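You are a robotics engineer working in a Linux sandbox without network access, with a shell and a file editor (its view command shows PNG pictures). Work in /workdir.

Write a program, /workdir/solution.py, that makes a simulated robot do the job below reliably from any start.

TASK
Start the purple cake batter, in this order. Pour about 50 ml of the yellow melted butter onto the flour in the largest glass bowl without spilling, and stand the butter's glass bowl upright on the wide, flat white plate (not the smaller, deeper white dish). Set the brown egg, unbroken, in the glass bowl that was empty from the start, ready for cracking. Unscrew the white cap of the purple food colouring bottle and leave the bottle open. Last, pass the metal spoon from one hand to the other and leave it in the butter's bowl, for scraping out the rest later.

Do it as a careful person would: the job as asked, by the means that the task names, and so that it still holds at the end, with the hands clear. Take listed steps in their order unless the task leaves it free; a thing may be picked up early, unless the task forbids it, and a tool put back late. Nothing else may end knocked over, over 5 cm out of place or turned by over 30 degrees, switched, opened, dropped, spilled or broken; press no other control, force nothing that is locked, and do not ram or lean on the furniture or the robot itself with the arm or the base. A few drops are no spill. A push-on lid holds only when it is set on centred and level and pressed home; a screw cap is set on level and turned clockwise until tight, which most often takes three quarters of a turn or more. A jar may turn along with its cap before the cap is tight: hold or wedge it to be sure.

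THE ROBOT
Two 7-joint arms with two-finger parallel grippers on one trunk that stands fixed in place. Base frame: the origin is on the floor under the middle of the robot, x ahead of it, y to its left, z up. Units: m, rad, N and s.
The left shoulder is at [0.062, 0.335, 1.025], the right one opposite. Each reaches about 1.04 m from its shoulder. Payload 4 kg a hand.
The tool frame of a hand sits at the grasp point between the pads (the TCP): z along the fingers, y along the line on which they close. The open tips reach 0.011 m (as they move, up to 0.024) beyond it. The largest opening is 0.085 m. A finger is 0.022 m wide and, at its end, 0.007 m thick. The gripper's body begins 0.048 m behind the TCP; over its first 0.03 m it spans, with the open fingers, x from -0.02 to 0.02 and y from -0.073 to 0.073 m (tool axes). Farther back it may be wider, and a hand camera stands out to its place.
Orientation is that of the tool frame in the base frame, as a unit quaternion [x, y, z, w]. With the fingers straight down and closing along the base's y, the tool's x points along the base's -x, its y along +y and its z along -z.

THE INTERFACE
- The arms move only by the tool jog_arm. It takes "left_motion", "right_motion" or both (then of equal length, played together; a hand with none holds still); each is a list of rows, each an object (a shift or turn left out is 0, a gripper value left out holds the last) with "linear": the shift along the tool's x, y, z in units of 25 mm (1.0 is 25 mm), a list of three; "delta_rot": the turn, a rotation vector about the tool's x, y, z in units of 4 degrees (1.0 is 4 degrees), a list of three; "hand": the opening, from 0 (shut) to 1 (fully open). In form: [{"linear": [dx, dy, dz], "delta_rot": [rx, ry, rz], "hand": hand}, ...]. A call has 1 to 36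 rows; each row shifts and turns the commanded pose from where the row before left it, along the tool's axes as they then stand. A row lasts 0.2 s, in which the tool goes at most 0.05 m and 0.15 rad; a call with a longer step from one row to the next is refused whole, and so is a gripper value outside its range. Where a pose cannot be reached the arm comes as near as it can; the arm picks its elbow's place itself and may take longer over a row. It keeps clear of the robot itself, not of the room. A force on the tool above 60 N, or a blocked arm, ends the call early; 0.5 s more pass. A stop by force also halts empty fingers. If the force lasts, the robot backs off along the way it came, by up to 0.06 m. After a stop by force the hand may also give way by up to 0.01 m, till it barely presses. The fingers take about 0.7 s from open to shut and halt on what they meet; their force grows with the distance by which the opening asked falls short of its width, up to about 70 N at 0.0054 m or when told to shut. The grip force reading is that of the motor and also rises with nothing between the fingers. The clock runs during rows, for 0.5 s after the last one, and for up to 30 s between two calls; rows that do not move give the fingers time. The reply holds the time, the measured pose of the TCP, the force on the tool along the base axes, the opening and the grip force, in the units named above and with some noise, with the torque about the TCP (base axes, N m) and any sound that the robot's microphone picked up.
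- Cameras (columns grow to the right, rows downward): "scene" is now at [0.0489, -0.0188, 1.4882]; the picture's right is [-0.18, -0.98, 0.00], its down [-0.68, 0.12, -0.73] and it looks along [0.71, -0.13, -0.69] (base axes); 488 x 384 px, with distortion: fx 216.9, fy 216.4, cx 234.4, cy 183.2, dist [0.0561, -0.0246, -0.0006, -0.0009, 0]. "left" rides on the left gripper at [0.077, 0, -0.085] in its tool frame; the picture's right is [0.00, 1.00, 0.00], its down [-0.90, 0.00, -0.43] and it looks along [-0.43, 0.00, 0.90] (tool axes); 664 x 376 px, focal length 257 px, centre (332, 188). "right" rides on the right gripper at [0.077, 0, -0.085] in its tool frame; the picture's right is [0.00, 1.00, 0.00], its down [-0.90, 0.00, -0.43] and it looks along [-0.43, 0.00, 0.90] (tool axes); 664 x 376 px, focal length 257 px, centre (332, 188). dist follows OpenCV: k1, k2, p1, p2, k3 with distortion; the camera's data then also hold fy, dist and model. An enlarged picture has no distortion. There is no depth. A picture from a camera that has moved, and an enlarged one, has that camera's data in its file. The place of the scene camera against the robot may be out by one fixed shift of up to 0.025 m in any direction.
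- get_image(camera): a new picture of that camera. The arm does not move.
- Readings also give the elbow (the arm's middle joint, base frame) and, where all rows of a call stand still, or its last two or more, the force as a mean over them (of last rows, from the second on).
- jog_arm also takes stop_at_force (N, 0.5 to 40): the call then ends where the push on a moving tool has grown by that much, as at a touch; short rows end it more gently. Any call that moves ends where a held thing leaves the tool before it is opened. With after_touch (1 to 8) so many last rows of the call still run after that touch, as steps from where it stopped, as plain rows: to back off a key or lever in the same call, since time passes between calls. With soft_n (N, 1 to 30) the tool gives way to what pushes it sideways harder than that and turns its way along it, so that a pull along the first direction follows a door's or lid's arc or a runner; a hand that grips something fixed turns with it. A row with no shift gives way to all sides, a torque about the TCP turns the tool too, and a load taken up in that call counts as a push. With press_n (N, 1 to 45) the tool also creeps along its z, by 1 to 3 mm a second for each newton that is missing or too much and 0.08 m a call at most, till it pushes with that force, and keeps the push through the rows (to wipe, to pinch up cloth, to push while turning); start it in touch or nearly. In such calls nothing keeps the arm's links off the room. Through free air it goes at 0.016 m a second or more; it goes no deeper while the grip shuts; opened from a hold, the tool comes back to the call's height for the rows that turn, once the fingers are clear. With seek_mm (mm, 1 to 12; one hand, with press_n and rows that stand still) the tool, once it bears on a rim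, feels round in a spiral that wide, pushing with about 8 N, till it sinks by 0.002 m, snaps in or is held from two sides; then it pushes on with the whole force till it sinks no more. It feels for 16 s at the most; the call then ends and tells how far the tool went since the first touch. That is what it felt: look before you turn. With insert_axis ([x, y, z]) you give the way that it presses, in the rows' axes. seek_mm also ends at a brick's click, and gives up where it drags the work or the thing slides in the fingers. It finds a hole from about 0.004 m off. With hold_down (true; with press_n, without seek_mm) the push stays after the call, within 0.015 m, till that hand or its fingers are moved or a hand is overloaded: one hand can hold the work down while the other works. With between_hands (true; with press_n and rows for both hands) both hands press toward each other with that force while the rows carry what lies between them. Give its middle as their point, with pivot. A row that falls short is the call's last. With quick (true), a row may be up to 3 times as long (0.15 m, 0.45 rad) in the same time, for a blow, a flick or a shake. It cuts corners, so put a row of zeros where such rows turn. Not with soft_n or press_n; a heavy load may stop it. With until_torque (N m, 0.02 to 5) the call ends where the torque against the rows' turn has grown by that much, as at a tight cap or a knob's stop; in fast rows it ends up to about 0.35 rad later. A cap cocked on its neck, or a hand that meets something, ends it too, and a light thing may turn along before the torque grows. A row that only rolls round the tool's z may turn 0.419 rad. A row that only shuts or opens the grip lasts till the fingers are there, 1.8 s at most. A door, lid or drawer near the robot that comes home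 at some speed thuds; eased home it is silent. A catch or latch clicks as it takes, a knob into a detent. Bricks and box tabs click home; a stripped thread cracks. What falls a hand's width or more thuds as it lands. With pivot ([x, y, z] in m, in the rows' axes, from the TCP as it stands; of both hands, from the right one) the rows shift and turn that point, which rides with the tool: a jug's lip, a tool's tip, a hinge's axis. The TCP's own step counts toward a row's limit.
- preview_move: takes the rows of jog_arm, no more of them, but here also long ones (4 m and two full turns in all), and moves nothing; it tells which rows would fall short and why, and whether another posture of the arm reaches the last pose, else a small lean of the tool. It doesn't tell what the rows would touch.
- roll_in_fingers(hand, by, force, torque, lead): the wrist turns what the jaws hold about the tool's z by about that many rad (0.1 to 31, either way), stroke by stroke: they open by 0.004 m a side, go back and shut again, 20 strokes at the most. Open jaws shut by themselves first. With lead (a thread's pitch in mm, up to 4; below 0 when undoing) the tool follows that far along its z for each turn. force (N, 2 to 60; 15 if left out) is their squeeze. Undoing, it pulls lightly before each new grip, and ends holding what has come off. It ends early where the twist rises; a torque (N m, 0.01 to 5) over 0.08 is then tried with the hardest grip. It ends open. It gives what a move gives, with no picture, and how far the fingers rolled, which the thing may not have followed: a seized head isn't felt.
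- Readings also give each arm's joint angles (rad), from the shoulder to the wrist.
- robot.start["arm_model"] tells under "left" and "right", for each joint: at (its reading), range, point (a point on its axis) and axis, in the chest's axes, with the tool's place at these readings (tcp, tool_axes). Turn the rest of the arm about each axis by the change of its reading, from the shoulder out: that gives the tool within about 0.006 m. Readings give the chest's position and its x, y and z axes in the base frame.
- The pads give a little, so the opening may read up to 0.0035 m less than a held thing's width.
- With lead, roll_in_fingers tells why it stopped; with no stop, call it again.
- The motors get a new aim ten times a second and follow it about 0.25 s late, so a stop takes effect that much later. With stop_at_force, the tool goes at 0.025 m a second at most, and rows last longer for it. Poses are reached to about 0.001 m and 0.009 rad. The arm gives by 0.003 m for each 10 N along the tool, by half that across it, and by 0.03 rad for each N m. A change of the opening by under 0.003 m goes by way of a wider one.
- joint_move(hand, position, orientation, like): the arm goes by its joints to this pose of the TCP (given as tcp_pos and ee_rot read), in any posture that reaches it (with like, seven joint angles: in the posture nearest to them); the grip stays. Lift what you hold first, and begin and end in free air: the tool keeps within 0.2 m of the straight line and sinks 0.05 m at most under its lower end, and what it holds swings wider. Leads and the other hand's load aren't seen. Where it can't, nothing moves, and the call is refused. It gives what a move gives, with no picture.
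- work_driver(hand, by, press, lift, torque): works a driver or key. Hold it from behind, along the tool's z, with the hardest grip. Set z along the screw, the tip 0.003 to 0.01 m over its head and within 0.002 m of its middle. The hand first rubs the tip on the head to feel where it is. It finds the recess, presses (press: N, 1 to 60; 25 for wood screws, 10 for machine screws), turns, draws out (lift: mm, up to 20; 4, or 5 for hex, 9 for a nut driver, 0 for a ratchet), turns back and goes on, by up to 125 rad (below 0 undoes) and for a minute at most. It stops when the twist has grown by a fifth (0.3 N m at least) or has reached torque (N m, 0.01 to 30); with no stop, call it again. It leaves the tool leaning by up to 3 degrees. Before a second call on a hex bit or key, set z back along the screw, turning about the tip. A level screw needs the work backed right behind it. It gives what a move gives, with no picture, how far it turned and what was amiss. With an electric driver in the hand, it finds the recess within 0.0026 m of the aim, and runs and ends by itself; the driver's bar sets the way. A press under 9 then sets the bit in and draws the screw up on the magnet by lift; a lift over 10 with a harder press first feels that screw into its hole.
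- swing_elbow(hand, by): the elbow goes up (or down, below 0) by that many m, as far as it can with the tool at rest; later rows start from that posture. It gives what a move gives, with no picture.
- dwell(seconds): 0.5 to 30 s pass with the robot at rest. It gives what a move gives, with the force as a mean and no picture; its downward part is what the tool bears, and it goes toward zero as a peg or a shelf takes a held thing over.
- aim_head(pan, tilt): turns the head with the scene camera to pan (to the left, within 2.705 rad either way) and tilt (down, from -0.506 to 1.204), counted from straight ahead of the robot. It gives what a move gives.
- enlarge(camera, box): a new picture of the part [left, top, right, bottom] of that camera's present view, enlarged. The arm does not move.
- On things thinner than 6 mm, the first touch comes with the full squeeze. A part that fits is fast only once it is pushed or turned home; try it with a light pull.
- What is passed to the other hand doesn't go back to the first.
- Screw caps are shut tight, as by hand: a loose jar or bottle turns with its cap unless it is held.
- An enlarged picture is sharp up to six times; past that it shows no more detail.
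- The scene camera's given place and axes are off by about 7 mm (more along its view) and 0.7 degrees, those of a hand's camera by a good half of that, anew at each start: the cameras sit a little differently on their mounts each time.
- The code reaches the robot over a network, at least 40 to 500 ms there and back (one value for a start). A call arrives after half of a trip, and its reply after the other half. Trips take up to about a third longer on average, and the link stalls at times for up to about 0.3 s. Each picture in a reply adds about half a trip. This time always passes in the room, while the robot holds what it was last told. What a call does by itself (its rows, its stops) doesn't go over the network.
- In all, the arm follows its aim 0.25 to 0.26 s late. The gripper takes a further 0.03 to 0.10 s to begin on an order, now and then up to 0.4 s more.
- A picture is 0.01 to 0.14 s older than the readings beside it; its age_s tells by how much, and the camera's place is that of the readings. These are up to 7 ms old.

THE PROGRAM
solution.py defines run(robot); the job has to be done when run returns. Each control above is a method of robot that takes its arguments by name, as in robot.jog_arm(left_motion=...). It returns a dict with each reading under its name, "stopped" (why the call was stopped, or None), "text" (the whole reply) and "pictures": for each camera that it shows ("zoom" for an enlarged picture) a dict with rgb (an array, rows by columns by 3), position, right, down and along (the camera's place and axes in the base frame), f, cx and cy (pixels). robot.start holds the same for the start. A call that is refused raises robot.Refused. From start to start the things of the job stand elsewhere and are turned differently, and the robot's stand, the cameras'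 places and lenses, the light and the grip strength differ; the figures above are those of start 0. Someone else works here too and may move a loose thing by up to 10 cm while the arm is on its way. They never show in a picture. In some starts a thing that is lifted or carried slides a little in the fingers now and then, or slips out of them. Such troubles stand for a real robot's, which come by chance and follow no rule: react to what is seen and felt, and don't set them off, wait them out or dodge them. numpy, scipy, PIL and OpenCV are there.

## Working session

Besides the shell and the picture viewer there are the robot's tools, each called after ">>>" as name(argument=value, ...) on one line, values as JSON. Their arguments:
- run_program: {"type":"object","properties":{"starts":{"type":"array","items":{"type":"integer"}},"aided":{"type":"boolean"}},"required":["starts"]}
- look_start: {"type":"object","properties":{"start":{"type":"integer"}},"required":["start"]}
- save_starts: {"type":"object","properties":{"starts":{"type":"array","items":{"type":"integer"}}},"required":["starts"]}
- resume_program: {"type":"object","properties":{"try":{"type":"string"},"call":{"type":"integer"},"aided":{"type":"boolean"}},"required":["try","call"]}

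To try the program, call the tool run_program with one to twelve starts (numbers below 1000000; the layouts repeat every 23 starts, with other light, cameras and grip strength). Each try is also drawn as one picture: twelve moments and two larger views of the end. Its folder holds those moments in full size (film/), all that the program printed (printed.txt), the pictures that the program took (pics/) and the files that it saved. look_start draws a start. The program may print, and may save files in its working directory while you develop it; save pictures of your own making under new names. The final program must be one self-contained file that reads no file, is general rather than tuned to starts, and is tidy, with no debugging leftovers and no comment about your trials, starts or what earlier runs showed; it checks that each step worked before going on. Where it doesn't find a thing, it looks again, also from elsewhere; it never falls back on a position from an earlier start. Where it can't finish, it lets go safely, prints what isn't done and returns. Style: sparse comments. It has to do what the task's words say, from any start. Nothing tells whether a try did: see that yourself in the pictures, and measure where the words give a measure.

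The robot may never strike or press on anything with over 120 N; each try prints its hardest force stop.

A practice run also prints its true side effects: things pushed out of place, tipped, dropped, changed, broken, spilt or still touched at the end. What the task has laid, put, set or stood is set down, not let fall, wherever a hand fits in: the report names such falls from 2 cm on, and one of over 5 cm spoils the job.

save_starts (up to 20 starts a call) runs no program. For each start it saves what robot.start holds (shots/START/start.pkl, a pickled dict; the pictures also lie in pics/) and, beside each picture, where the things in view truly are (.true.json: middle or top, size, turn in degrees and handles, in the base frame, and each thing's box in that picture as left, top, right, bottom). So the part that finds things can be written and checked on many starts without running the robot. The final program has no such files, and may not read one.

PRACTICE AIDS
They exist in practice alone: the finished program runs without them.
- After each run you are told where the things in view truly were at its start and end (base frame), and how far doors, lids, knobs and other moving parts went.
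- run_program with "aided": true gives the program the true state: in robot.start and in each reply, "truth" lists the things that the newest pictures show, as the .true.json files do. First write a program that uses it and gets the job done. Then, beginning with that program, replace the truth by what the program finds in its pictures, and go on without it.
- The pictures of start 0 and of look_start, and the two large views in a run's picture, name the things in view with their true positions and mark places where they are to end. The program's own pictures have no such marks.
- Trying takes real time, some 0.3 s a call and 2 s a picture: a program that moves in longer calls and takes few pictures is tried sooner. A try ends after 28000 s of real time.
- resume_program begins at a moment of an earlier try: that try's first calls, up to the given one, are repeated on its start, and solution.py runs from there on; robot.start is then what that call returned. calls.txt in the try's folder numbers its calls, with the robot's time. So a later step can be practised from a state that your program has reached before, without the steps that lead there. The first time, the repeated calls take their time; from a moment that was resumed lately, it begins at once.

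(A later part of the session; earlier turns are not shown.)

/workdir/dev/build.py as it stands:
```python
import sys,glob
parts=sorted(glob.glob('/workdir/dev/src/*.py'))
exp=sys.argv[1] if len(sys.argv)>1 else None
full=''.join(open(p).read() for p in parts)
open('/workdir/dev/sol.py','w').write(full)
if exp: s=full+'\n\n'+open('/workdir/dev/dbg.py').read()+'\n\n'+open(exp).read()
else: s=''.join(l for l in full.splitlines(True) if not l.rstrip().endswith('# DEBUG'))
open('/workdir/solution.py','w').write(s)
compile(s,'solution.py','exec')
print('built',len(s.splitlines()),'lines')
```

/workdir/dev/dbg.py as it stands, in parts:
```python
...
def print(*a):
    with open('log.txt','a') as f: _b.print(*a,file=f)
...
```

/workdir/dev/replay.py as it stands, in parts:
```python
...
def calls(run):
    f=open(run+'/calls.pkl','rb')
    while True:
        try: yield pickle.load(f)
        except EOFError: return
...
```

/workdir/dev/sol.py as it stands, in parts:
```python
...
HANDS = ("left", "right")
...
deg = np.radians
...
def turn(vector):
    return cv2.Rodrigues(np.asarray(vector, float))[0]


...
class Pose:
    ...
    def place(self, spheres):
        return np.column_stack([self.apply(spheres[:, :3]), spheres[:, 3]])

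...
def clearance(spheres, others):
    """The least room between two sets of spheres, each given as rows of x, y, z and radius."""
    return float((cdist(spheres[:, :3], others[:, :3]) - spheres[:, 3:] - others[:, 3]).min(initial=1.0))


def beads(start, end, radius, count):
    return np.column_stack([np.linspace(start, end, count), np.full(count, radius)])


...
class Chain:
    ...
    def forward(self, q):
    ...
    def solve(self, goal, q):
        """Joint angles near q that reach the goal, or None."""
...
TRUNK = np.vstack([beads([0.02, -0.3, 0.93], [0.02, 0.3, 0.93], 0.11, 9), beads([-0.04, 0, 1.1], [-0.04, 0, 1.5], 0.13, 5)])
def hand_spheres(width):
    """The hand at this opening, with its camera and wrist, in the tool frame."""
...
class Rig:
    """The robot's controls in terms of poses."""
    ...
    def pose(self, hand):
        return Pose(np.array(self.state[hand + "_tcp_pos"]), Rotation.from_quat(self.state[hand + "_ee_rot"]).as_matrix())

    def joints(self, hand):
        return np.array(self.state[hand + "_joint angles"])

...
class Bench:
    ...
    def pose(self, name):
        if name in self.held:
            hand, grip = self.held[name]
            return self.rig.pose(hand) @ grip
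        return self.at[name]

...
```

```bash
cd /workdir; cat > dev/t16.py <<'E'
import pickle,sys,numpy as np
from scipy.spatial.transform import Rotation
def load(d):
    f=open(d+'/calls.pkl','rb'); L=[]
    while True:
        try: L.append(pickle.load(f))
        except EOFError: break
    return L
for d in sys.argv[1:]:
    L=load(d); print('==',d)
    k=[int(l.split('call ')[1].split()[0]) for l in open(d+'/log.txt') if l.startswith('=== set_egg')]
    if not k: continue
    k=k[0]
    for i in range(k+6,min(k+20,len(L))):
        n,a,s=L[i]
        if n!='jog_arm': continue
        h='left' if 'left_motion' in a else 'right'; rows=a[h+'_motion']
        R=Rotation.from_quat(s[h+'_ee_rot']).as_matrix()
        e=[t for t in s.get('truth',[]) if t['name']=='egg']
        loc=e and np.round(1000*R.T@(np.array(e[0]['centre'])-s[h+'_tcp_pos']),1)
        print(i+1,h,'ask',round(rows[0].get('hand',-1)*85,1),s[h+'_opening'],s[h+'_grip_force'],s[h+'_tcp_pos'],'z',R[:,2].round(2),'y',R[:,1].round(2),loc,e and e[0]['tilt'], [l for l in s['text'].split('\n') if 'sound' in l or 'heard' in l or 'slip' in l])
        if 'hand' not in rows[0] and i>k+9: break
E
python3 dev/t16.py runs/015_start* | cut -c1-220
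```

```text
== runs/015_start168
73 left ask -85 0.0751 0.0 [0.5036, 0.1959, 0.8863] z [ 0.15 -0.04 -0.99] y [-0.3  -0.95 -0.  ] [-0.6  0.7  8.3] 0 []
75 left ask 55.0 0.055 0.2 [0.5036, 0.1958, 0.8865] z [ 0.15 -0.04 -0.99] y [-0.3  -0.95 -0.  ] [-0.7  0.7  8.5] 0 []
76 left ask 51.9 0.0522 0.1 [0.5036, 0.1958, 0.8865] z [ 0.15 -0.04 -0.99] y [-0.3  -0.95 -0.  ] [-0.7  0.7  8.5] 0 []
77 left ask 48.8 0.0492 0.1 [0.5036, 0.1958, 0.8865] z [ 0.15 -0.04 -0.99] y [-0.3  -0.95 -0.  ] [-0.7  0.7  8.5] 0 []
78 left ask 45.7 0.0465 0.1 [0.5036, 0.1958, 0.8865] z [ 0.15 -0.04 -0.99] y [-0.3  -0.95 -0.  ] [-0.7  0.7  8.5] 0 []
79 left ask 42.6 0.0425 0.5 [0.5036, 0.1958, 0.8865] z [ 0.15 -0.04 -0.99] y [-0.3  -0.95 -0.  ] [-1.  -0.3  8.4] 1 []
80 left ask 39.5 0.0425 14.4 [0.5036, 0.1958, 0.8866] z [ 0.15 -0.04 -0.99] y [-0.3  -0.95 -0.  ] [-1.  -0.3  8.5] 1 []
81 left ask -85 0.0425 14.4 [0.5025, 0.1963, 0.926] z [ 0.15 -0.05 -0.99] y [-0.3  -0.95 -0.  ] [ 0.3 -0.2  8.1] 1 []
== runs/015_start193
73 left ask -85 0.0751 0.1 [0.5739, -0.0205, 0.8867] z [ 0.12 -0.08 -0.99] y [-0.16 -0.99  0.06] [-1.  -0.1  8.7] 0 []
75 left ask 55.0 0.0552 0.2 [0.5736, -0.0215, 0.8858] z [ 0.12 -0.09 -0.99] y [-0.16 -0.98  0.07] [-0.7 -1.1  7.7] 0 []
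76 left ask 51.9 0.0523 0.0 [0.5737, -0.0215, 0.8858] z [ 0.12 -0.09 -0.99] y [-0.16 -0.98  0.07] [-0.8 -1.1  7.7] 0 []
77 left ask 48.8 0.0491 0.2 [0.5737, -0.0215, 0.8858] z [ 0.12 -0.09 -0.99] y [-0.16 -0.98  0.07] [-0.8 -1.1  7.7] 0 []
78 left ask 45.7 0.0464 0.1 [0.5737, -0.0215, 0.8858] z [ 0.12 -0.09 -0.99] y [-0.16 -0.98  0.07] [-0.8 -1.1  7.7] 0 []
79 left ask 42.6 0.0426 2.1 [0.5737, -0.0215, 0.8858] z [ 0.12 -0.09 -0.99] y [-0.16 -0.98  0.07] [-0.5  0.9  7.9] 3 []
80 left ask 41.3 0.0426 11.6 [0.5737, -0.0215, 0.8858] z [ 0.12 -0.09 -0.99] y [-0.16 -0.98  0.07] [-0.5  0.9  7.9] 3 []
81 left ask -85 0.0426 11.5 [0.5734, -0.0218, 0.9269] z [ 0.12 -0.09 -0.99] y [-0.16 -0.98  0.07] [-1.3  0.7  7.9] 3 []
== runs/015_start253
74 left ask -85 0.075 0.1 [0.5612, 0.3214, 0.8841] z [ 0.15 -0.   -0.99] y [-0.03 -1.   -0.  ] [-0.1 -0.6  6.1] 0 []
76 left ask 55.0 0.0554 0.1 [0.5613, 0.3213, 0.8845] z [ 0.15 -0.   -0.99] y [-0.03 -1.   -0.  ] [-0.3 -0.7  6.5] 0 []
77 left ask 51.9 0.0524 0.1 [0.5613, 0.3213, 0.8844] z [ 0.15 -0.   -0.99] y [-0.03 -1.   -0.  ] [-0.3 -0.7  6.4] 0 []
78 left ask 48.8 0.049 0.0 [0.5613, 0.3213, 0.8845] z [ 0.15 -0.   -0.99] y [-0.03 -1.   -0.  ] [-0.3 -0.7  6.5] 0 []
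79 left ask 45.7 0.0463 0.0 [0.5613, 0.3213, 0.8845] z [ 0.15 -0.   -0.99] y [-0.03 -1.   -0.  ] [-0.3 -0.7  6.5] 0 []
80 left ask 42.6 0.0425 0.1 [0.5613, 0.3214, 0.8845] z [ 0.15 -0.   -0.99] y [-0.03 -1.   -0.  ] [-33.9  -7.6   6.5] 78 []
81 left ask 39.5 0.039 0.1 [0.5613, 0.3213, 0.8845] z [ 0.15 -0.   -0.99] y [-0.03 -1.   -0.  ] [-40.  -25.6   9.6] 98 []
82 left ask 36.4 0.0363 0.0 [0.5613, 0.3213, 0.8845] z [ 0.15 -0.   -0.99] y [-0.03 -1.   -0.  ] [-40.  -25.6   9.6] 98 []
83 left ask 33.3 0.0331 0.0 [0.5613, 0.3213, 0.8845] z [ 0.15 -0.   -0.99] y [-0.03 -1.   -0.  ] [-40.  -25.6   9.6] 98 []
84 left ask 30.2 0.03 0.1 [0.5613, 0.3213, 0.8845] z [ 0.15 -0.   -0.99] y [-0.03 -1.   -0.  ] [-40.  -25.6   9.6] 98 []
85 left ask 27.1 0.0273 0.0 [0.5613, 0.3213, 0.8845] z [ 0.15 -0.   -0.99] y [-0.03 -1.   -0.  ] [-40.  -25.6   9.6] 98 []
86 left ask 52.3 0.0523 0.0 [0.5613, 0.3213, 0.8845] z [ 0.15 -0.   -0.99] y [-0.03 -1.   -0.  ] [-40.  -25.6   9.6] 98 []
87 left ask -85 0.0523 0.1 [0.551, 0.3217, 0.9542] z [ 0.16 -0.01 -0.99] y [-0.03 -1.    0.  ] [-40.7 -25.6  79.8] 98 []
== runs/015_start279
75 left ask -85 0.0752 0.1 [0.5292, 0.0243, 0.8865] z [ 0.13 -0.08 -0.99] y [-0.86 -0.51 -0.07] [ 2.2 -0.6  8.9] 0 []
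77 left ask 55.0 0.0554 0.1 [0.5293, 0.0242, 0.887] z [ 0.13 -0.08 -0.99] y [-0.86 -0.51 -0.07] [ 2.  -0.6  9.4] 0 []
78 left ask 51.9 0.0523 0.1 [0.5293, 0.0243, 0.887] z [ 0.13 -0.08 -0.99] y [-0.86 -0.51 -0.07] [ 2.1 -0.5  9.4] 0 []
79 left ask 48.8 0.0491 0.0 [0.5293, 0.0242, 0.887] z [ 0.13 -0.08 -0.99] y [-0.86 -0.51 -0.07] [ 2.  -0.6  9.4] 0 []
80 left ask 45.7 0.0465 0.0 [0.5293, 0.0243, 0.887] z [ 0.13 -0.08 -0.99] y [-0.86 -0.51 -0.07] [ 2.1 -0.5  9.4] 0 []
81 left ask 42.6 0.0424 0.0 [0.5293, 0.0243, 0.887] z [ 0.13 -0.08 -0.99] y [-0.86 -0.51 -0.07] [ 2.1 -0.5  9.4] 0 []
82 left ask 39.5 0.0419 12.4 [0.5292, 0.0242, 0.887] z [ 0.13 -0.08 -0.99] y [-0.86 -0.51 -0.07] [ 2.1 -0.7  9.4] 0 []
83 left ask -85 0.0419 12.0 [0.5291, 0.0236, 0.9275] z [ 0.13 -0.08 -0.99] y [-0.86 -0.51 -0.07] [ 2.5 -0.6  9. ] 0 []
== runs/015_start303
76 left ask -85 0.0749 0.0 [0.3285, 0.0628, 0.8839] z [ 0.11 -0.11 -0.99] y [-0.71 -0.7  -0.  ] [-3.5 -1.9  5.4] 0 []
78 left ask 55.0 0.0552 0.1 [0.3285, 0.0629, 0.8839] z [ 0.11 -0.11 -0.99] y [-0.71 -0.7  -0.  ] [-3.4 -1.8  5.4] 0 []
79 left ask 51.9 0.0526 0.0 [0.3284, 0.0628, 0.8839] z [ 0.11 -0.11 -0.99] y [-0.71 -0.7  -0.  ] [-3.4 -1.9  5.4] 0 []
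80 left ask 48.8 0.0493 0.0 [0.3284, 0.0628, 0.8839] z [ 0.11 -0.11 -0.99] y [-0.71 -0.7  -0.  ] [-3.4 -1.9  5.4] 0 []
81 left ask 45.7 0.0463 0.0 [0.3285, 0.0629, 0.8839] z [ 0.11 -0.11 -0.99] y [-0.71 -0.7  -0.  ] [-3.4 -1.8  5.4] 0 []
82 left ask 42.6 0.0423 0.1 [0.3284, 0.0628, 0.8839] z [ 0.11 -0.11 -0.99] y [-0.71 -0.7  -0.  ] [-3.4  0.9  5.4] 3 []
83 left ask 39.5 0.0409 7.7 [0.3284, 0.0629, 0.8839] z [ 0.11 -0.11 -0.99] y [-0.71 -0.7  -0.  ] [-3.3 -0.5  5.5] 3 []
84 left ask 38.2 0.0409 16.1 [0.3285, 0.0629, 0.884] z [ 0.11 -0.11 -0.99] y [-0.71 -0.7  -0.  ] [-3.4 -0.4  5.5] 3 []
85 left ask -85 0.0409 16.6 [0.3294, 0.0634, 0.9251] z [ 0.11 -0.11 -0.99] y [-0.71 -0.7  -0.  ] [-2.9 -0.1  4.7] 3 []
== runs/015_start328
74 left ask -85 0.0752 0.1 [0.5067, 0.1292, 0.886] z [ 0.14 -0.06 -0.99] y [-0.42 -0.91 -0.01] [-0.   1.9  8.1] 0 []
76 left ask 55.0 0.0551 0.1 [0.5069, 0.1293, 0.8863] z [ 0.14 -0.06 -0.99] y [-0.42 -0.91 -0.01] [-0.2  2.1  8.4] 0 []
77 left ask 51.9 0.0525 0.0 [0.5068, 0.1293, 0.8863] z [ 0.14 -0.06 -0.99] y [-0.42 -0.91 -0.01] [-0.1  2.1  8.4] 0 []
78 left ask 48.8 0.0492 0.0 [0.5069, 0.1293, 0.8863] z [ 0.14 -0.06 -0.99] y [-0.42 -0.91 -0.01] [-0.2  2.1  8.4] 0 []
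79 left ask 45.7 0.0465 0.1 [0.5069, 0.1293, 0.8864] z [ 0.14 -0.06 -0.99] y [-0.42 -0.91 -0.01] [ 0.8 -2.8  8.6] 10 []
80 left ask 42.6 0.0425 0.0 [0.5066, 0.1287, 0.8855] z [ 0.14 -0.06 -0.99] y [-0.42 -0.91 -0.01] [38.7 10.5 21.5] 97 []
81 left ask 39.5 0.039 0.1 [0.5066, 0.1287, 0.8856] z [ 0.14 -0.06 -0.99] y [-0.42 -0.91 -0.01] [39.3 16.8 21.6] 98 []
82 left ask 36.4 0.0362 0.1 [0.5066, 0.1287, 0.8856] z [ 0.14 -0.06 -0.99] y [-0.42 -0.91 -0.01] [39.8 17.7 21.7] 98 []
83 left ask 33.3 0.0332 0.1 [0.5066, 0.1287, 0.8856] z [ 0.14 -0.06 -0.99] y [-0.42 -0.91 -0.01] [39.8 17.7 21.7] 98 []
84 left ask 30.2 0.0305 0.1 [0.5066, 0.1287, 0.8856] z [ 0.14 -0.06 -0.99] y [-0.42 -0.91 -0.01] [39.8 17.7 21.7] 98 []
85 left ask 27.1 0.0271 0.1 [0.5066, 0.1287, 0.8856] z [ 0.14 -0.06 -0.99] y [-0.42 -0.91 -0.01] [39.8 17.7 21.7] 98 []
86 left ask 52.1 0.0523 0.1 [0.5066, 0.1287, 0.8856] z [ 0.14 -0.06 -0.99] y [-0.42 -0.91 -0.01] [39.8 17.7 21.7] 98 []
87 left ask -85 0.0523 0.1 [0.4976, 0.1324, 0.9551] z [ 0.14 -0.06 -0.99] y [-0.42 -0.91 -0.  ] [38.7 17.6 92. ] 98 []
== runs/015_start353
73 left ask -85 0.075 0.0 [0.4044, 0.4654, 0.8842] z [ 0.14  0.05 -0.99] y [ 0.36 -0.93 -0.  ] [ 0.2 -1.3  6.3] 0 []
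75 left ask 55.0 0.0551 0.1 [0.4045, 0.4652, 0.8846] z [ 0.14  0.06 -0.99] y [ 0.37 -0.93  0.  ] [ 0.1 -1.5  6.7] 0 []
76 left ask 51.9 0.0525 0.3 [0.4045, 0.4652, 0.8845] z [ 0.14  0.06 -0.99] y [ 0.37 -0.93  0.  ] [ 0.1 -1.5  6.6] 0 []
77 left ask 48.8 0.0492 0.0 [0.4045, 0.4652, 0.8845] z [ 0.14  0.06 -0.99] y [ 0.37 -0.93  0.  ] [ 0.1 -1.5  6.6] 0 []
78 left ask 45.7 0.0466 0.1 [0.4045, 0.4652, 0.8845] z [ 0.14  0.06 -0.99] y [ 0.37 -0.93  0.  ] [ 0.1 -1.5  6.6] 0 []
79 left ask 42.6 0.0424 1.6 [0.4045, 0.4652, 0.8845] z [ 0.14  0.06 -0.99] y [ 0.37 -0.93  0.  ] [0.3 0.7 6.6] 3 []
80 left ask 41.3 0.0424 5.9 [0.4045, 0.4652, 0.8845] z [ 0.14  0.06 -0.99] y [ 0.37 -0.93  0.  ] [0.3 0.7 6.6] 3 []
81 left ask 40.0 0.0424 11.6 [0.4045, 0.4652, 0.8846] z [ 0.14  0.06 -0.99] y [ 0.37 -0.93  0.  ] [0.3 0.7 6.7] 3 []
82 left ask -85 0.0424 11.1 [0.4037, 0.4647, 0.9256] z [ 0.14  0.06 -0.99] y [ 0.37 -0.93  0.  ] [0.3 0.2 6.7] 3 []
== runs/015_start379
74 left ask -85 0.0751 0.1 [0.4014, 0.1111, 0.8859] z [ 0.13 -0.08 -0.99] y [-0.55 -0.83 -0.  ] [-2.6 -1.4  7.6] 0 []
76 left ask 55.0 0.0554 0.1 [0.4014, 0.1112, 0.8858] z [ 0.13 -0.08 -0.99] y [-0.55 -0.83  0.  ] [-2.5 -1.3  7.5] 0 []
77 left ask 51.9 0.0523 0.1 [0.4014, 0.1112, 0.8858] z [ 0.13 -0.08 -0.99] y [-0.55 -0.83  0.  ] [-2.5 -1.3  7.5] 0 []
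78 left ask 48.8 0.0493 0.1 [0.4014, 0.1112, 0.8858] z [ 0.13 -0.08 -0.99] y [-0.55 -0.83  0.  ] [-2.5 -1.3  7.5] 0 []
79 left ask 45.7 0.0466 0.1 [0.4014, 0.1112, 0.8858] z [ 0.13 -0.08 -0.99] y [-0.55 -0.83  0.  ] [-2.5 -1.3  7.5] 0 []
80 left ask 42.6 0.0423 0.5 [0.4014, 0.1112, 0.8858] z [ 0.13 -0.08 -0.99] y [-0.55 -0.83  0.  ] [-2.8  0.1  7.5] 2 []
81 left ask 39.5 0.0423 21.7 [0.4014, 0.1112, 0.8859] z [ 0.13 -0.08 -0.99] y [-0.55 -0.83  0.  ] [-2.8  0.1  7.6] 2 []
82 left ask -85 0.0423 21.6 [0.4013, 0.1119, 0.9262] z [ 0.13 -0.08 -0.99] y [-0.55 -0.83 -0.  ] [-1.6  0.1  8.1] 2 []
```

```bash
cd /workdir; grep -n "EGG_WIDTH - \|def take" -A3 dev/src_v2/f_job.py | head -30; grep -l "leant\|lean" runs/01[0-5]*/log.txt; grep -h "text" runs/01[0-5]*/log.txt | sed 's/text [0-9]*//' | sed 's/[0-9.]\+/N/g' | sort | uniq -c | sort -rn | head -30; grep -n "leant" -B14 -A6 runs/015_start303/log.txt | cut -c1-250
```

```text
95:    def take(self, hand, name, grasps, width, shut=0.0, camera=None, hover=0.12):
96-        """Closes the hand on a thing, following it when it is moved; grasps(pose) gives (preference, tool pose)."""
97-        rig, bench = self.rig, self.bench
98-        camera = camera or hand
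--
356:            rise = EGG_WIDTH / 2 + abs(egg.R[2, 2]) * (EGG_LENGTH - EGG_WIDTH - 0.004) / 2
357-            return [(0.3 * abs(swing), Pose(bench.pose("empty").p + (BOWL_FLOOR + rise) * Z, turn(swing * Z) @ egg.R))
358-                    for swing in np.arange(-2.0, 2.1, 0.4)]
359-
--
363:            self.take(hand, "egg", grasps, 0.075, EGG_WIDTH - 0.004)
364-            self.lift(hand, "egg", 0.04)
365-        self.set_down(hand, "empty", places, RIMS["empty"][1] + 0.022, EGG_WIDTH + 0.012)
366-        rig.grip(hand, FULL_OPENING)
runs/015_start303/log.txt
      5     ['left hand out of reach, approached as far as the arm can: row N (row N: joint N at its end (N is at the shoulder); short by N m and N rad)']
      4     ["right hand out of reach, approached as far as the arm can: row N (row N: the arm would meet the robot's body; short by N m and N rad)"]
      1     ['the left forearm leant on something, up to N N']
      1     ['heard: thud']
      1     ['heard: crash']
      1     ["left hand out of reach, approached as far as the arm can: row N (row N: the arm can't take that pose from this posture; short by N m and N rad)"]
200-[212 jog] t=357.9 left p=[0.5651, -0.131, 0.9005] q=[1.049, 0.902, 0.058, 1.937, -0.744, -1.033, 0.178] F=[-0.5, 0.0, 0.3] T=[-0.01, -0.01, -0.01] open=0.0704 gf=0.0 stop=None
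201-  t=357.9 pic213 note bottle left True at [ 0.5926 -0.1398  0.8979] yaw 0 tilt 0.0 ERR [18.6 -5.8 -0.1] true [0.574, -0.134, 0.898] yaw -36.0 tilt 0
202-TAKE bottle 0 True 0.0192 0.0
203-Trying to open the bottle: the bottle could not be reached
204-=== recover t=360.3 call 214 01:52:43
205-[215 grip] t=361.3 left p=[0.4749, -0.0986, 0.9281] q=[1.183, 0.787, 0.012, 2.18, -0.867, -1.171, 0.133] F=[0.5, -1.0, -0.3] T=[0.0, 0.01, -0.02] open=0.0852 gf=0.1 stop=None
206-[217 grip] t=364.5 right p=[0.2978, -0.5494, 1.2006] q=[-0.766, -0.162, 0.113, 1.555, -0.145, 1.492, 0.569] F=[0.5, -0.8, 0.1] T=[0.0, 0.04, 0.02] open=0.0498 gf=0.1 stop=None
207-=== open_bottle t=364.5 call 217 01:52:48
208-PLAN left 1 1 3.47 swing
209-  t=375.1 pic221 note bottle scene True at [ 0.5737 -0.133   0.8979] yaw 0 tilt 0.0 ERR [-0.3  1.  -0.1] true [0.574, -0.134, 0.898] yaw -36.0 tilt 0
210-  t=375.1 pic223 note bottle scene True at [ 0.5737 -0.133   0.8979] yaw 0 tilt 0.0 ERR [-0.3  1.  -0.1] true [0.574, -0.134, 0.898] yaw -36.0 tilt 0
211-[224 grip] t=376.7 left p=[0.3002, 0.55, 1.1991] q=[-0.901, -0.152, 0.003, 1.55, -0.168, 1.494, 0.597] F=[-0.8, -0.3, -0.2] T=[-0.01, 0.01, 0.01] open=0.0705 gf=0.0 stop=None
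212-  t=376.7 pic225 note bottle scene True at [ 0.5736 -0.1329  0.8979] yaw 0 tilt 0.0 ERR [-0.4  1.1 -0.1] true [0.574, -0.134, 0.898] yaw -36.0 tilt 0
213-PLAN left 24 24 3.24 3
214:   text 226 ['the left forearm leant on something, up to 16 N']
215-  t=385.1 pic227 note bottle left True at [ 0.5739 -0.1335  0.8979] yaw 0 tilt 0.0 ERR [-0.1  0.5 -0.1] true [0.574, -0.134, 0.898] yaw -36.0 tilt 0
216-TAKE bottle 0.1 True 0.0006 0.0
217-  t=387.0 pic229 note bottle left True at [ 0.5742 -0.1338  0.8979] yaw 0 tilt 0.0 ERR [ 0.2  0.2 -0.1] true [0.574, -0.134, 0.898] yaw -36.0 tilt 0
218-TAKE bottle 0.06 True 0.0005 0.0
219-[230 jog] t=390.3 left p=[0.5663, -0.1293, 0.8996] q=[-1.784, -0.995, -2.538, 1.923, -0.597, -0.749, -0.253] F=[0.5, -0.3, 0.3] T=[0.02, -0.01, -0.01] open=0.0705 gf=0.1 stop=None
220-  t=390.3 pic231 note bottle left True at [ 0.5926 -0.1402  0.8979] yaw 0 tilt 0.0 ERR [18.6 -6.2 -0.1] true [0.574, -0.134, 0.898] yaw -36.0 tilt 0
```

```bash
cd /workdir/dev; python3 build.py e0.py; cat > t17.py <<'E'
import pickle,sys,numpy as np,glob
import sol
from sol import *
def load(d):
    f=open(d+'/calls.pkl','rb'); L=[]
    while True:
        try: L.append(pickle.load(f))
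        except EOFError: break
    return L
st=pickle.load(open(sorted(glob.glob('../shots/*/start.pkl'))[0],'rb'))
class R: start=st
rig=Rig(R)
L=load('../runs/015_start303')
for i in (223,224,225,226,227,229):
    n,a,s=L[i]
    if 'left_joint angles' not in s: continue
    q=np.array(s['left_joint angles']); P,pts,_=rig.chain['left'].forward(q)
    print(i+1,n,q,'elbow',s['left_elbow'],pts[3].round(3),'wrist',pts[5].round(3),'tcp',s['left_tcp_pos'], len(a.get('left_motion',[])))
print(L[225][2]['text'])
for t in L[224][2]['truth']: print(t['name'],t['centre'],t['size'])
E
python3 t17.py
```

```text
built 1839 lines
224 jog_arm [-0.901 -0.152  0.003  1.55  -0.168  1.494  0.597] elbow [0.0163, 0.2839, 1.4448] [0.016 0.283 1.441] wrist [0.213 0.523 1.495] tcp [0.3002, 0.55, 1.1991] 1
226 jog_arm [-1.583 -0.873 -2.524  2.164 -0.723 -0.831 -0.222] elbow [0.0473, 0.0005, 1.2918] [0.047 0.005 1.292] wrist [0.193 0.002 1.014] tcp [0.473, -0.0984, 0.929] 27
228 jog_arm [-1.669 -0.925 -2.519  2.077 -0.634 -0.803 -0.264] elbow [0.0763, -0.0065, 1.2767] [ 0.076 -0.008  1.275] wrist [ 0.232 -0.008  1.002] tcp [0.5113, -0.1111, 0.9165] 4
230 jog_arm [-1.784 -0.995 -2.538  1.923 -0.597 -0.749 -0.253] elbow [0.1147, -0.022, 1.2494] [ 0.119 -0.02   1.251] wrist [ 0.286 -0.029  0.985] tcp [0.5663, -0.1293, 0.8996] 12
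time_s: 385.1
left_tcp_pos: [0.473, -0.0984, 0.929]
left_ee_rot: [0.786, -0.137, 0.593, 0.104]
left_contact_force: [0.0, -0.1, -0.2]
left_torque: [-0.01, 0.0, 0.02]
left_opening: 0.0705
left_grip_force: 0.1
left_joint angles: [-1.583, -0.873, -2.524, 2.164, -0.723, -0.831, -0.222]
left_elbow: [0.0473, 0.0005, 1.2918]
right_tcp_pos: [0.2978, -0.5495, 1.2006]
right_ee_rot: [0.977, -0.15, 0.149, 0.024]
right_contact_force: [-0.8, 0.1, -0.6]
right_torque: [0.0, 0.0, 0.0]
right_opening: 0.0498
right_grip_force: 0.0
right_joint angles: [-0.766, -0.162, 0.113, 1.555, -0.145, 1.492, 0.569]
right_elbow: [0.0078, -0.2879, 1.4388]
left joints allow a turn about the tool's z of: [0.0, -3.142]
the left forearm leant on something, up to 16 N
chest position: [0.0001, 0.0001, 1.0247]
chest axes: [[1.0, 0.0, 0.0], [0.0, 1.0, 0.0], [0.0, 0.0, 1.0]]
head pan, tilt: [0.002, 0.848]
glass butter bowl [0.442, -0.369, 0.885] [0.122, 0.122, 0.057]
large glass mixing bowl [0.72, -0.079, 0.895] [0.201, 0.201, 0.091]
side plate [0.44, -0.371, 0.86] [0.2, 0.197, 0.02]
egg [0.607, 0.335, 0.874] [0.043, 0.043, 0.057]
spare glass bowl [0.608, 0.333, 0.88] [0.14, 0.14, 0.061]
food colouring bottle [0.574, -0.134, 0.898] [0.033, 0.033, 0.096]
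spoon [0.479, -0.022, 0.859] [0.189, 0.039, 0.018]
```

```bash
cd /workdir/dev; cat > t17.py <<'E'
import pickle,sys,numpy as np,glob,os
import sol
from sol import *
def load(d):
    f=open(d+'/calls.pkl','rb'); L=[]
    while True:
        try: L.append(pickle.load(f))
        except EOFError: break
    return L
st=pickle.load(open(sorted(glob.glob('../shots/*/start.pkl'))[0],'rb'))
class R: start=st
rig=Rig(R)
for d in sorted(glob.glob('../runs/01[2-9]*')):
    if not os.path.exists(d+'/calls.pkl'): continue
    L=load(d); out=[]
    for i,(n,a,s) in enumerate(L):
        for h in HANDS:
            if h+'_joint angles' not in s: continue
            q=np.array(s[h+'_joint angles']); ch=rig.chain[h]
            links=ch.links(q); pts=ch.forward(q)[1]
            neck=beads([-0.04, 0, 1.1], [-0.04, 0, 1.5], 0.13, 5)
            out.append((clearance(links,neck),i+1,h,pts[3].round(2),pts[5].round(2),q, clearance(links[7:],TRUNK[:9]), (links[:,2]-links[:,3]).min()))
    o=min(out,key=lambda o:o[0])
    print(d[8:],round(o[0],3),*o[1:6],'chest',round(min(x[6] for x in out),3),'low',round(min(x[7] for x in out),3))
E
python3 t17.py
```

```text
012_start115010 0.09 120 right [ 0.08 -0.24  1.44] [ 0.21 -0.52  1.49] [-1.89  -0.199 -0.726  1.529 -0.36   1.562  0.826] chest 0.097 low 0.914
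012_start1153 0.091 135 right [ 0.07 -0.25  1.44] [ 0.21 -0.52  1.5 ] [-1.813 -0.187 -0.675  1.525 -0.337  1.555  0.803] chest 0.279 low 0.912
012_start230011 0.088 92 right [ 0.08 -0.24  1.44] [ 0.21 -0.52  1.5 ] [-1.833 -0.197 -0.686  1.532 -0.347  1.559  0.815] chest 0.266 low 0.912
012_start23008 -0.067 111 right [0.08 0.   1.28] [ 0.39 -0.03  1.27] [-1.655 -0.894 -1.574  1.614 -0.895  1.539  0.293] chest 0.193 low 0.932
012_start2304 -0.091 94 left [0.05 0.01 1.29] [0.2  0.01 1.01] [-1.602 -0.871 -2.525  2.171 -0.695 -0.836 -0.232] chest 0.035 low 0.933
012_start460 0.078 121 left [0.18 0.13 1.38] [0.47 0.19 1.26] [ 1.044  0.572  1.129  1.709 -0.546  1.218  0.747] chest 0.277 low 0.914
012_start46009 0.073 133 left [0.18 0.13 1.38] [ 0.42 -0.06  1.31] [ 1.052  0.572  0.403  1.265 -0.222  1.346  1.981] chest 0.283 low 0.93
012_start4605 0.034 148 left [0.16 0.08 1.35] [0.44 0.15 1.23] [ 1.232  0.667  1.265  1.82  -1.122  1.321 -1.169] chest 0.133 low 0.915
012_start6906 0.006 107 right [0.17 0.02 1.23] [ 0.48 -0.01  1.27] [-1.894 -1.052 -1.548  1.312 -1.072  1.719  0.281] chest 0.171 low 0.915
012_start691 0.097 63 right [ 0.04 -0.27  1.44] [ 0.21 -0.52  1.5 ] [-1.381 -0.15  -0.374  1.525 -0.246  1.525  0.686] chest 0.071 low 0.915
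012_start9207 0.087 163 right [ 0.09 -0.24  1.43] [ 0.21 -0.52  1.5 ] [-1.936 -0.22  -0.733  1.536 -0.38   1.571  0.862] chest 0.279 low 0.916
012_start922 0.092 88 right [ 0.1  -0.24  1.43] [ 0.21 -0.52  1.5 ] [-2.039 -0.23  -0.805  1.517 -0.407  1.599  0.883] chest 0.267 low 0.915
013_start120 0.043 65 right [0.21 0.02 1.2 ] [0.5  0.01 1.09] [ 1.19   1.126  1.11   1.435  1.211  0.192 -2.344] chest 0.134 low 0.915
013_start46 0.054 164 left [0.18 0.09 1.35] [0.47 0.19 1.29] [ 1.143  0.684  1.422  1.649 -0.684  1.421 -2.054] chest 0.249 low 0.914
013_start70 0.093 84 right [ 0.05 -0.26  1.44] [ 0.21 -0.52  1.5 ] [-1.457 -0.161 -0.431  1.534 -0.262  1.522  0.707] chest 0.312 low 1.013
013_start95 -0.08 277 left [-0.04  0.1   1.36] [0.25 0.22 1.39] [-1.206 -0.628 -0.85   1.897 -0.784  1.449  0.956] chest 0.264 low 1.032
014_start120 0.05 233 left [0.21 0.01 1.25] [ 0.26 -0.17  0.99] [ 1.138  1.014 -0.087  1.529  1.962  1.141 -2.539] chest 0.024 low 0.913
014_start140 0.083 159 right [ 0.19 -0.13  1.37] [ 0.48 -0.08  1.26] [-2.232 -0.585 -2.456  1.468 -0.377  1.223  2.447] chest 0.28 low 0.913
014_start168 0.087 253 right [ 0.08 -0.24  1.44] [ 0.21 -0.52  1.5 ] [-1.904 -0.213 -0.724  1.529 -0.368  1.571  0.838] chest 0.277 low 0.913
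014_start193 0.089 89 right [ 0.07 -0.25  1.44] [ 0.21 -0.52  1.5 ] [-1.803 -0.19  -0.672  1.524 -0.333  1.553  0.801] chest 0.293 low 1.022
014_start217 0.089 229 right [ 0.07 -0.25  1.44] [ 0.21 -0.52  1.5 ] [-1.787 -0.19  -0.665  1.532 -0.33   1.546  0.794] chest 0.095 low 0.913
014_start70 0.092 63 right [ 0.05 -0.26  1.44] [ 0.21 -0.52  1.5 ] [-1.52  -0.164 -0.476  1.534 -0.272  1.531  0.714] chest 0.065 low 0.911
015_start168 0.089 65 right [ 0.09 -0.24  1.43] [ 0.21 -0.52  1.49] [-1.955 -0.218 -0.754  1.536 -0.384  1.571  0.864] chest 0.278 low 0.916
015_start193 0.077 225 left [0.18 0.14 1.38] [ 0.41 -0.06  1.31] [ 1.03   0.559  0.333  1.278 -0.176  1.335 -1.204] chest 0.25 low 0.907
015_start253 0.05 213 left [0.21 0.02 1.26] [0.49 0.16 1.26] [ 1.155  0.96   1.63   1.611 -0.963  1.599 -1.937] chest 0.194 low 0.912
015_start279 0.088 170 right [ 0.09 -0.24  1.44] [ 0.21 -0.52  1.5 ] [-1.934 -0.215 -0.742  1.531 -0.375  1.573  0.855] chest 0.276 low 0.915
015_start303 -0.098 240 left [0.05 0.   1.29] [0.2  0.   1.01] [-1.581 -0.88  -2.51   2.166 -0.7   -0.822 -0.246] chest -0.008 low 0.93
015_start328 -0.017 233 left [0.1  0.07 1.35] [0.39 0.1  1.22] [-1.794 -0.663 -1.911  1.848 -0.967  1.154  1.676] chest 0.161 low 0.914
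015_start353 -0.018 203 left [0.11 0.06 1.34] [0.41 0.14 1.3 ] [-1.799 -0.707 -1.59   1.695 -0.707  1.464 -1.216] chest 0.228 low 0.933
015_start379 -0.115 154 left [0.03 0.02 1.31] [0.25 0.22 1.39] [-1.487 -0.829 -0.757  1.902 -0.944  1.73   1.199] chest 0.214 low 1.034
```

```bash
cd /workdir/dev; cat > t18.py <<'E'
import pickle,sys,numpy as np,glob,os
import sol
from sol import *
np.set_printoptions(precision=3,suppress=True)
def load(d):
    f=open(d+'/calls.pkl','rb'); L=[]
    while True:
        try: L.append(pickle.load(f))
        except EOFError: break
    return L
st=pickle.load(open(sorted(glob.glob('../shots/*/start.pkl'))[0],'rb'))
class R: start=st
rig=Rig(R)
def path(d,k,h):
    L=load(d); s=dict(st)
    for n,a,r in L[:k-1]: s.update(r)
    rig.state=s; P=rig.pose(h); q=rig.joints(h); ch=rig.chain[h]
    for row in L[k-1][1][h+'_motion']:
        P=P@Pose(np.array(row['linear'])*0.025,turn(np.array(row['delta_rot'])*deg(4)))
        q2=ch.solve(P,q); q=q if q2 is None else q2
        pts=ch.forward(q)[1]
        print(P.p,'wrist',pts[5],'elbow',pts[3],'hand-trunk %.3f'%clearance(P.place(hand_spheres(0.07)),TRUNK),'fore %.3f'%clearance(ch.links(q)[7:],TRUNK),q)
    print(L[k-1][2][h+'_joint angles'],L[k-1][2][h+'_elbow'])
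path(sys.argv[1],int(sys.argv[2]),sys.argv[3])
E
python3 t18.py ../runs/015_start303 226 left; grep -n "meet the robot's body" ../runs/01*/log.txt | cut -c1-200
```

```text
[0.3   0.55  1.219] wrist [0.212 0.522 1.514] elbow [0.018 0.286 1.441] hand-trunk 0.337 fore 0.112 [-0.901 -0.145  0.005  1.483 -0.167  1.553  0.589]
[0.306 0.527 1.234] wrist [0.207 0.502 1.526] elbow [0.008 0.275 1.439] hand-trunk 0.340 fore 0.100 [-0.886 -0.18  -0.012  1.47  -0.195  1.578  0.567]
[0.316 0.49  1.234] wrist [0.2   0.469 1.52 ] elbow [-0.012  0.254  1.432] hand-trunk 0.333 fore 0.076 [-0.863 -0.25  -0.048  1.538 -0.24   1.534  0.538]
[0.326 0.452 1.234] wrist [0.193 0.436 1.513] elbow [-0.032  0.235  1.424] hand-trunk 0.318 fore 0.055 [-0.841 -0.318 -0.087  1.602 -0.287  1.488  0.509]
[0.337 0.415 1.234] wrist [0.187 0.404 1.505] elbow [-0.051  0.219  1.415] hand-trunk 0.286 fore 0.037 [-0.82  -0.381 -0.132  1.659 -0.335  1.439  0.478]
[0.347 0.377 1.234] wrist [0.181 0.372 1.495] elbow [-0.069  0.204  1.405] hand-trunk 0.256 fore 0.025 [-0.801 -0.44  -0.182  1.71  -0.384  1.385  0.446]
[0.357 0.34  1.234] wrist [0.176 0.341 1.485] elbow [-0.086  0.192  1.395] hand-trunk 0.227 fore 0.016 [-0.784 -0.493 -0.239  1.756 -0.435  1.326  0.414]
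[0.367 0.302 1.234] wrist [0.172 0.31  1.474] elbow [-0.101  0.182  1.384] hand-trunk 0.199 fore 0.010 [-0.77  -0.542 -0.303  1.795 -0.486  1.261  0.384]
[0.377 0.264 1.234] wrist [0.169 0.28  1.463] elbow [-0.113  0.173  1.375] hand-trunk 0.174 fore 0.007 [-0.761 -0.585 -0.373  1.829 -0.539  1.191  0.355]
[0.387 0.227 1.234] wrist [0.167 0.25  1.45 ] elbow [-0.124  0.165  1.365] hand-trunk 0.151 fore 0.001 [-0.756 -0.622 -0.45   1.857 -0.592  1.115  0.329]
[0.397 0.189 1.234] wrist [0.165 0.221 1.437] elbow [-0.132  0.157  1.357] hand-trunk 0.126 fore -0.006 [-0.757 -0.654 -0.533  1.878 -0.646  1.034  0.307]
[0.407 0.152 1.234] wrist [0.165 0.192 1.423] elbow [-0.138  0.149  1.35 ] hand-trunk 0.104 fore -0.017 [-0.765 -0.681 -0.622  1.892 -0.701  0.947  0.289]
[0.418 0.114 1.234] wrist [0.166 0.163 1.408] elbow [-0.141  0.142  1.343] hand-trunk 0.086 fore -0.029 [-0.779 -0.703 -0.717  1.899 -0.757  0.857  0.278]
[0.428 0.077 1.234] wrist [0.169 0.134 1.393] elbow [-0.141  0.133  1.338] hand-trunk 0.071 fore -0.040 [-0.801 -0.721 -0.817  1.899 -0.813  0.763  0.272]
[0.438 0.039 1.234] wrist [0.172 0.106 1.378] elbow [-0.139  0.124  1.333] hand-trunk 0.061 fore -0.054 [-0.83  -0.736 -0.921  1.891 -0.87   0.667  0.274]
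[0.448 0.001 1.234] wrist [0.177 0.078 1.362] elbow [-0.134  0.114  1.329] hand-trunk 0.056 fore -0.071 [-0.867 -0.748 -1.029  1.876 -0.928  0.568  0.284]
[ 0.458 -0.036  1.234] wrist [0.182 0.05  1.346] elbow [-0.127  0.104  1.327] hand-trunk 0.055 fore -0.088 [-0.912 -0.758 -1.141  1.852 -0.986  0.466  0.302]
[ 0.468 -0.074  1.234] wrist [0.19  0.022 1.33 ] elbow [-0.117  0.093  1.325] hand-trunk 0.055 fore -0.104 [-0.963 -0.764 -1.258  1.819 -1.044  0.362  0.331]
[ 0.474 -0.097  1.219] wrist [0.195 0.005 1.305] elbow [-0.107  0.091  1.328] hand-trunk 0.057 fore -0.110 [-0.998 -0.751 -1.382  1.828 -1.107  0.234  0.385]
[ 0.474 -0.097  1.18 ] wrist [0.194 0.004 1.266] elbow [-0.091  0.108  1.349] hand-trunk 0.060 fore -0.094 [-1.016 -0.676 -1.561  1.906 -1.171  0.03   0.472]
[ 0.474 -0.097  1.141] wrist [0.195 0.005 1.227] elbow [-0.047  0.134  1.382] hand-trunk 0.059 fore -0.061 [-1.133 -0.544 -1.876  1.98  -1.094 -0.252  0.448]
[ 0.474 -0.097  1.102] wrist [0.195 0.005 1.188] elbow [-0.021  0.125  1.383] hand-trunk 0.058 fore -0.058 [-1.264 -0.538 -2.08   2.043 -0.945 -0.399  0.281]
[ 0.474 -0.097  1.063] wrist [0.195 0.005 1.149] elbow [-0.003  0.102  1.373] hand-trunk 0.062 fore -0.070 [-1.365 -0.584 -2.216  2.095 -0.832 -0.507  0.12 ]
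[ 0.474 -0.097  1.025] wrist [0.195 0.005 1.11 ] elbow [0.011 0.074 1.355] hand-trunk 0.058 fore -0.082 [-1.442 -0.656 -2.315  2.133 -0.757 -0.602 -0.018]
[ 0.474 -0.097  0.986] wrist [0.195 0.005 1.071] elbow [0.023 0.044 1.332] hand-trunk 0.059 fore -0.099 [-1.499 -0.744 -2.39   2.158 -0.711 -0.691 -0.135]
[ 0.474 -0.097  0.947] wrist [0.195 0.005 1.032] elbow [0.034 0.014 1.302] hand-trunk 0.045 fore -0.106 [-1.542 -0.841 -2.45   2.169 -0.689 -0.772 -0.234]
[ 0.474 -0.097  0.927] wrist [0.195 0.005 1.013] elbow [0.039 0.    1.286] hand-trunk 0.036 fore -0.102 [-1.558 -0.892 -2.476  2.17  -0.685 -0.807 -0.277]
[-1.583, -0.873, -2.524, 2.164, -0.723, -0.831, -0.222] [0.0473, 0.0005, 1.2918]
../runs/010_start1/log.txt:89:   text 101 ["right hand out of reach, approached as far as the arm can: row 3 (row 3: the arm would meet the robot's body; short by 0.005 m and 0.052 rad)"]
../runs/010_start1/log.txt:90:   text 102 ["right hand out of reach, approached as far as the arm can: row 1 (row 1: the arm would meet the robot's body; short by 0.005 m and 0.052 rad)"]
../runs/010_start1/log.txt:95:   text 105 ["right hand out of reach, approached as far as the arm can: row 1 (row 1: the arm would meet the robot's body; short by 0.007 m and 0.0 rad)"]
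../runs/010_start1/log.txt:98:   text 106 ["right hand out of reach, approached as far as the arm can: row 4 (row 4: the arm would meet the robot's body; short by 0.022 m and 0.0 rad)"]
```

```bash
cd /workdir; ls runs/015_start303/film; grep -c . runs/015_start303/calls.txt; ls runs/012_start2304/film
```

```text
00_0s.png
01_26s.png
02_77s.png
03_95s.png
04_126s.png
05_159s.png
06_204s.png
07_258s.png
08_322s.png
09_377s.png
10_471s.png
11_552s.png
326
00_0s.png
01_20s.png
02_46s.png
03_67s.png
04_105s.png
05_125s.png
06_161s.png
07_193s.png
08_229s.png
09_272s.png
10_333s.png
11_375s.png
```

```bash
cd /workdir; python3 dev/mont.py 3 640 runs/012_start2304/film/02_46s.png runs/012_start2304/film/07_193s.png runs/012_start691/film/02*.png runs/012_start9207/film/02*.png runs/012_start46009/film/02*.png runs/012_start115010/film/02*.png; ls dev/m.png; cat dev/mont.py
```

```text
dev/m.png
import cv2,numpy as np,sys
def montage(files,out,cols=3,w=None,label=True):
    ims=[cv2.imread(f) if isinstance(f,str) else f for f in files]
    W=w or max(i.shape[1] for i in ims)
    ims2=[]
    for f,i in zip(files,ims):
        s=W/i.shape[1]
        j=cv2.resize(i,None,fx=s,fy=s,interpolation=cv2.INTER_AREA if s<1 else cv2.INTER_CUBIC) if abs(s-1)>1e-6 else i.copy()
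        if label and isinstance(f,str): cv2.putText(j,'/'.join(f.replace('/pics','').split('/')[-2:]),(3,12),0,0.4,(0,0,255),1)
        ims2.append(j)
    rows=[]
    for r in range(0,len(ims2),cols):
        row=ims2[r:r+cols];H=max(i.shape[0] for i in row)
        c=np.zeros((H,W*cols,3),np.uint8)
        for k,i in enumerate(row): c[:i.shape[0],k*W:k*W+min(W,i.shape[1])]=i[:,:W]
        rows.append(c)
    cv2.imwrite(out,np.vstack(rows))
if __name__=='__main__':
    montage(sys.argv[3:],'dev/m.png',int(sys.argv[1]),int(sys.argv[2]) or None)
```

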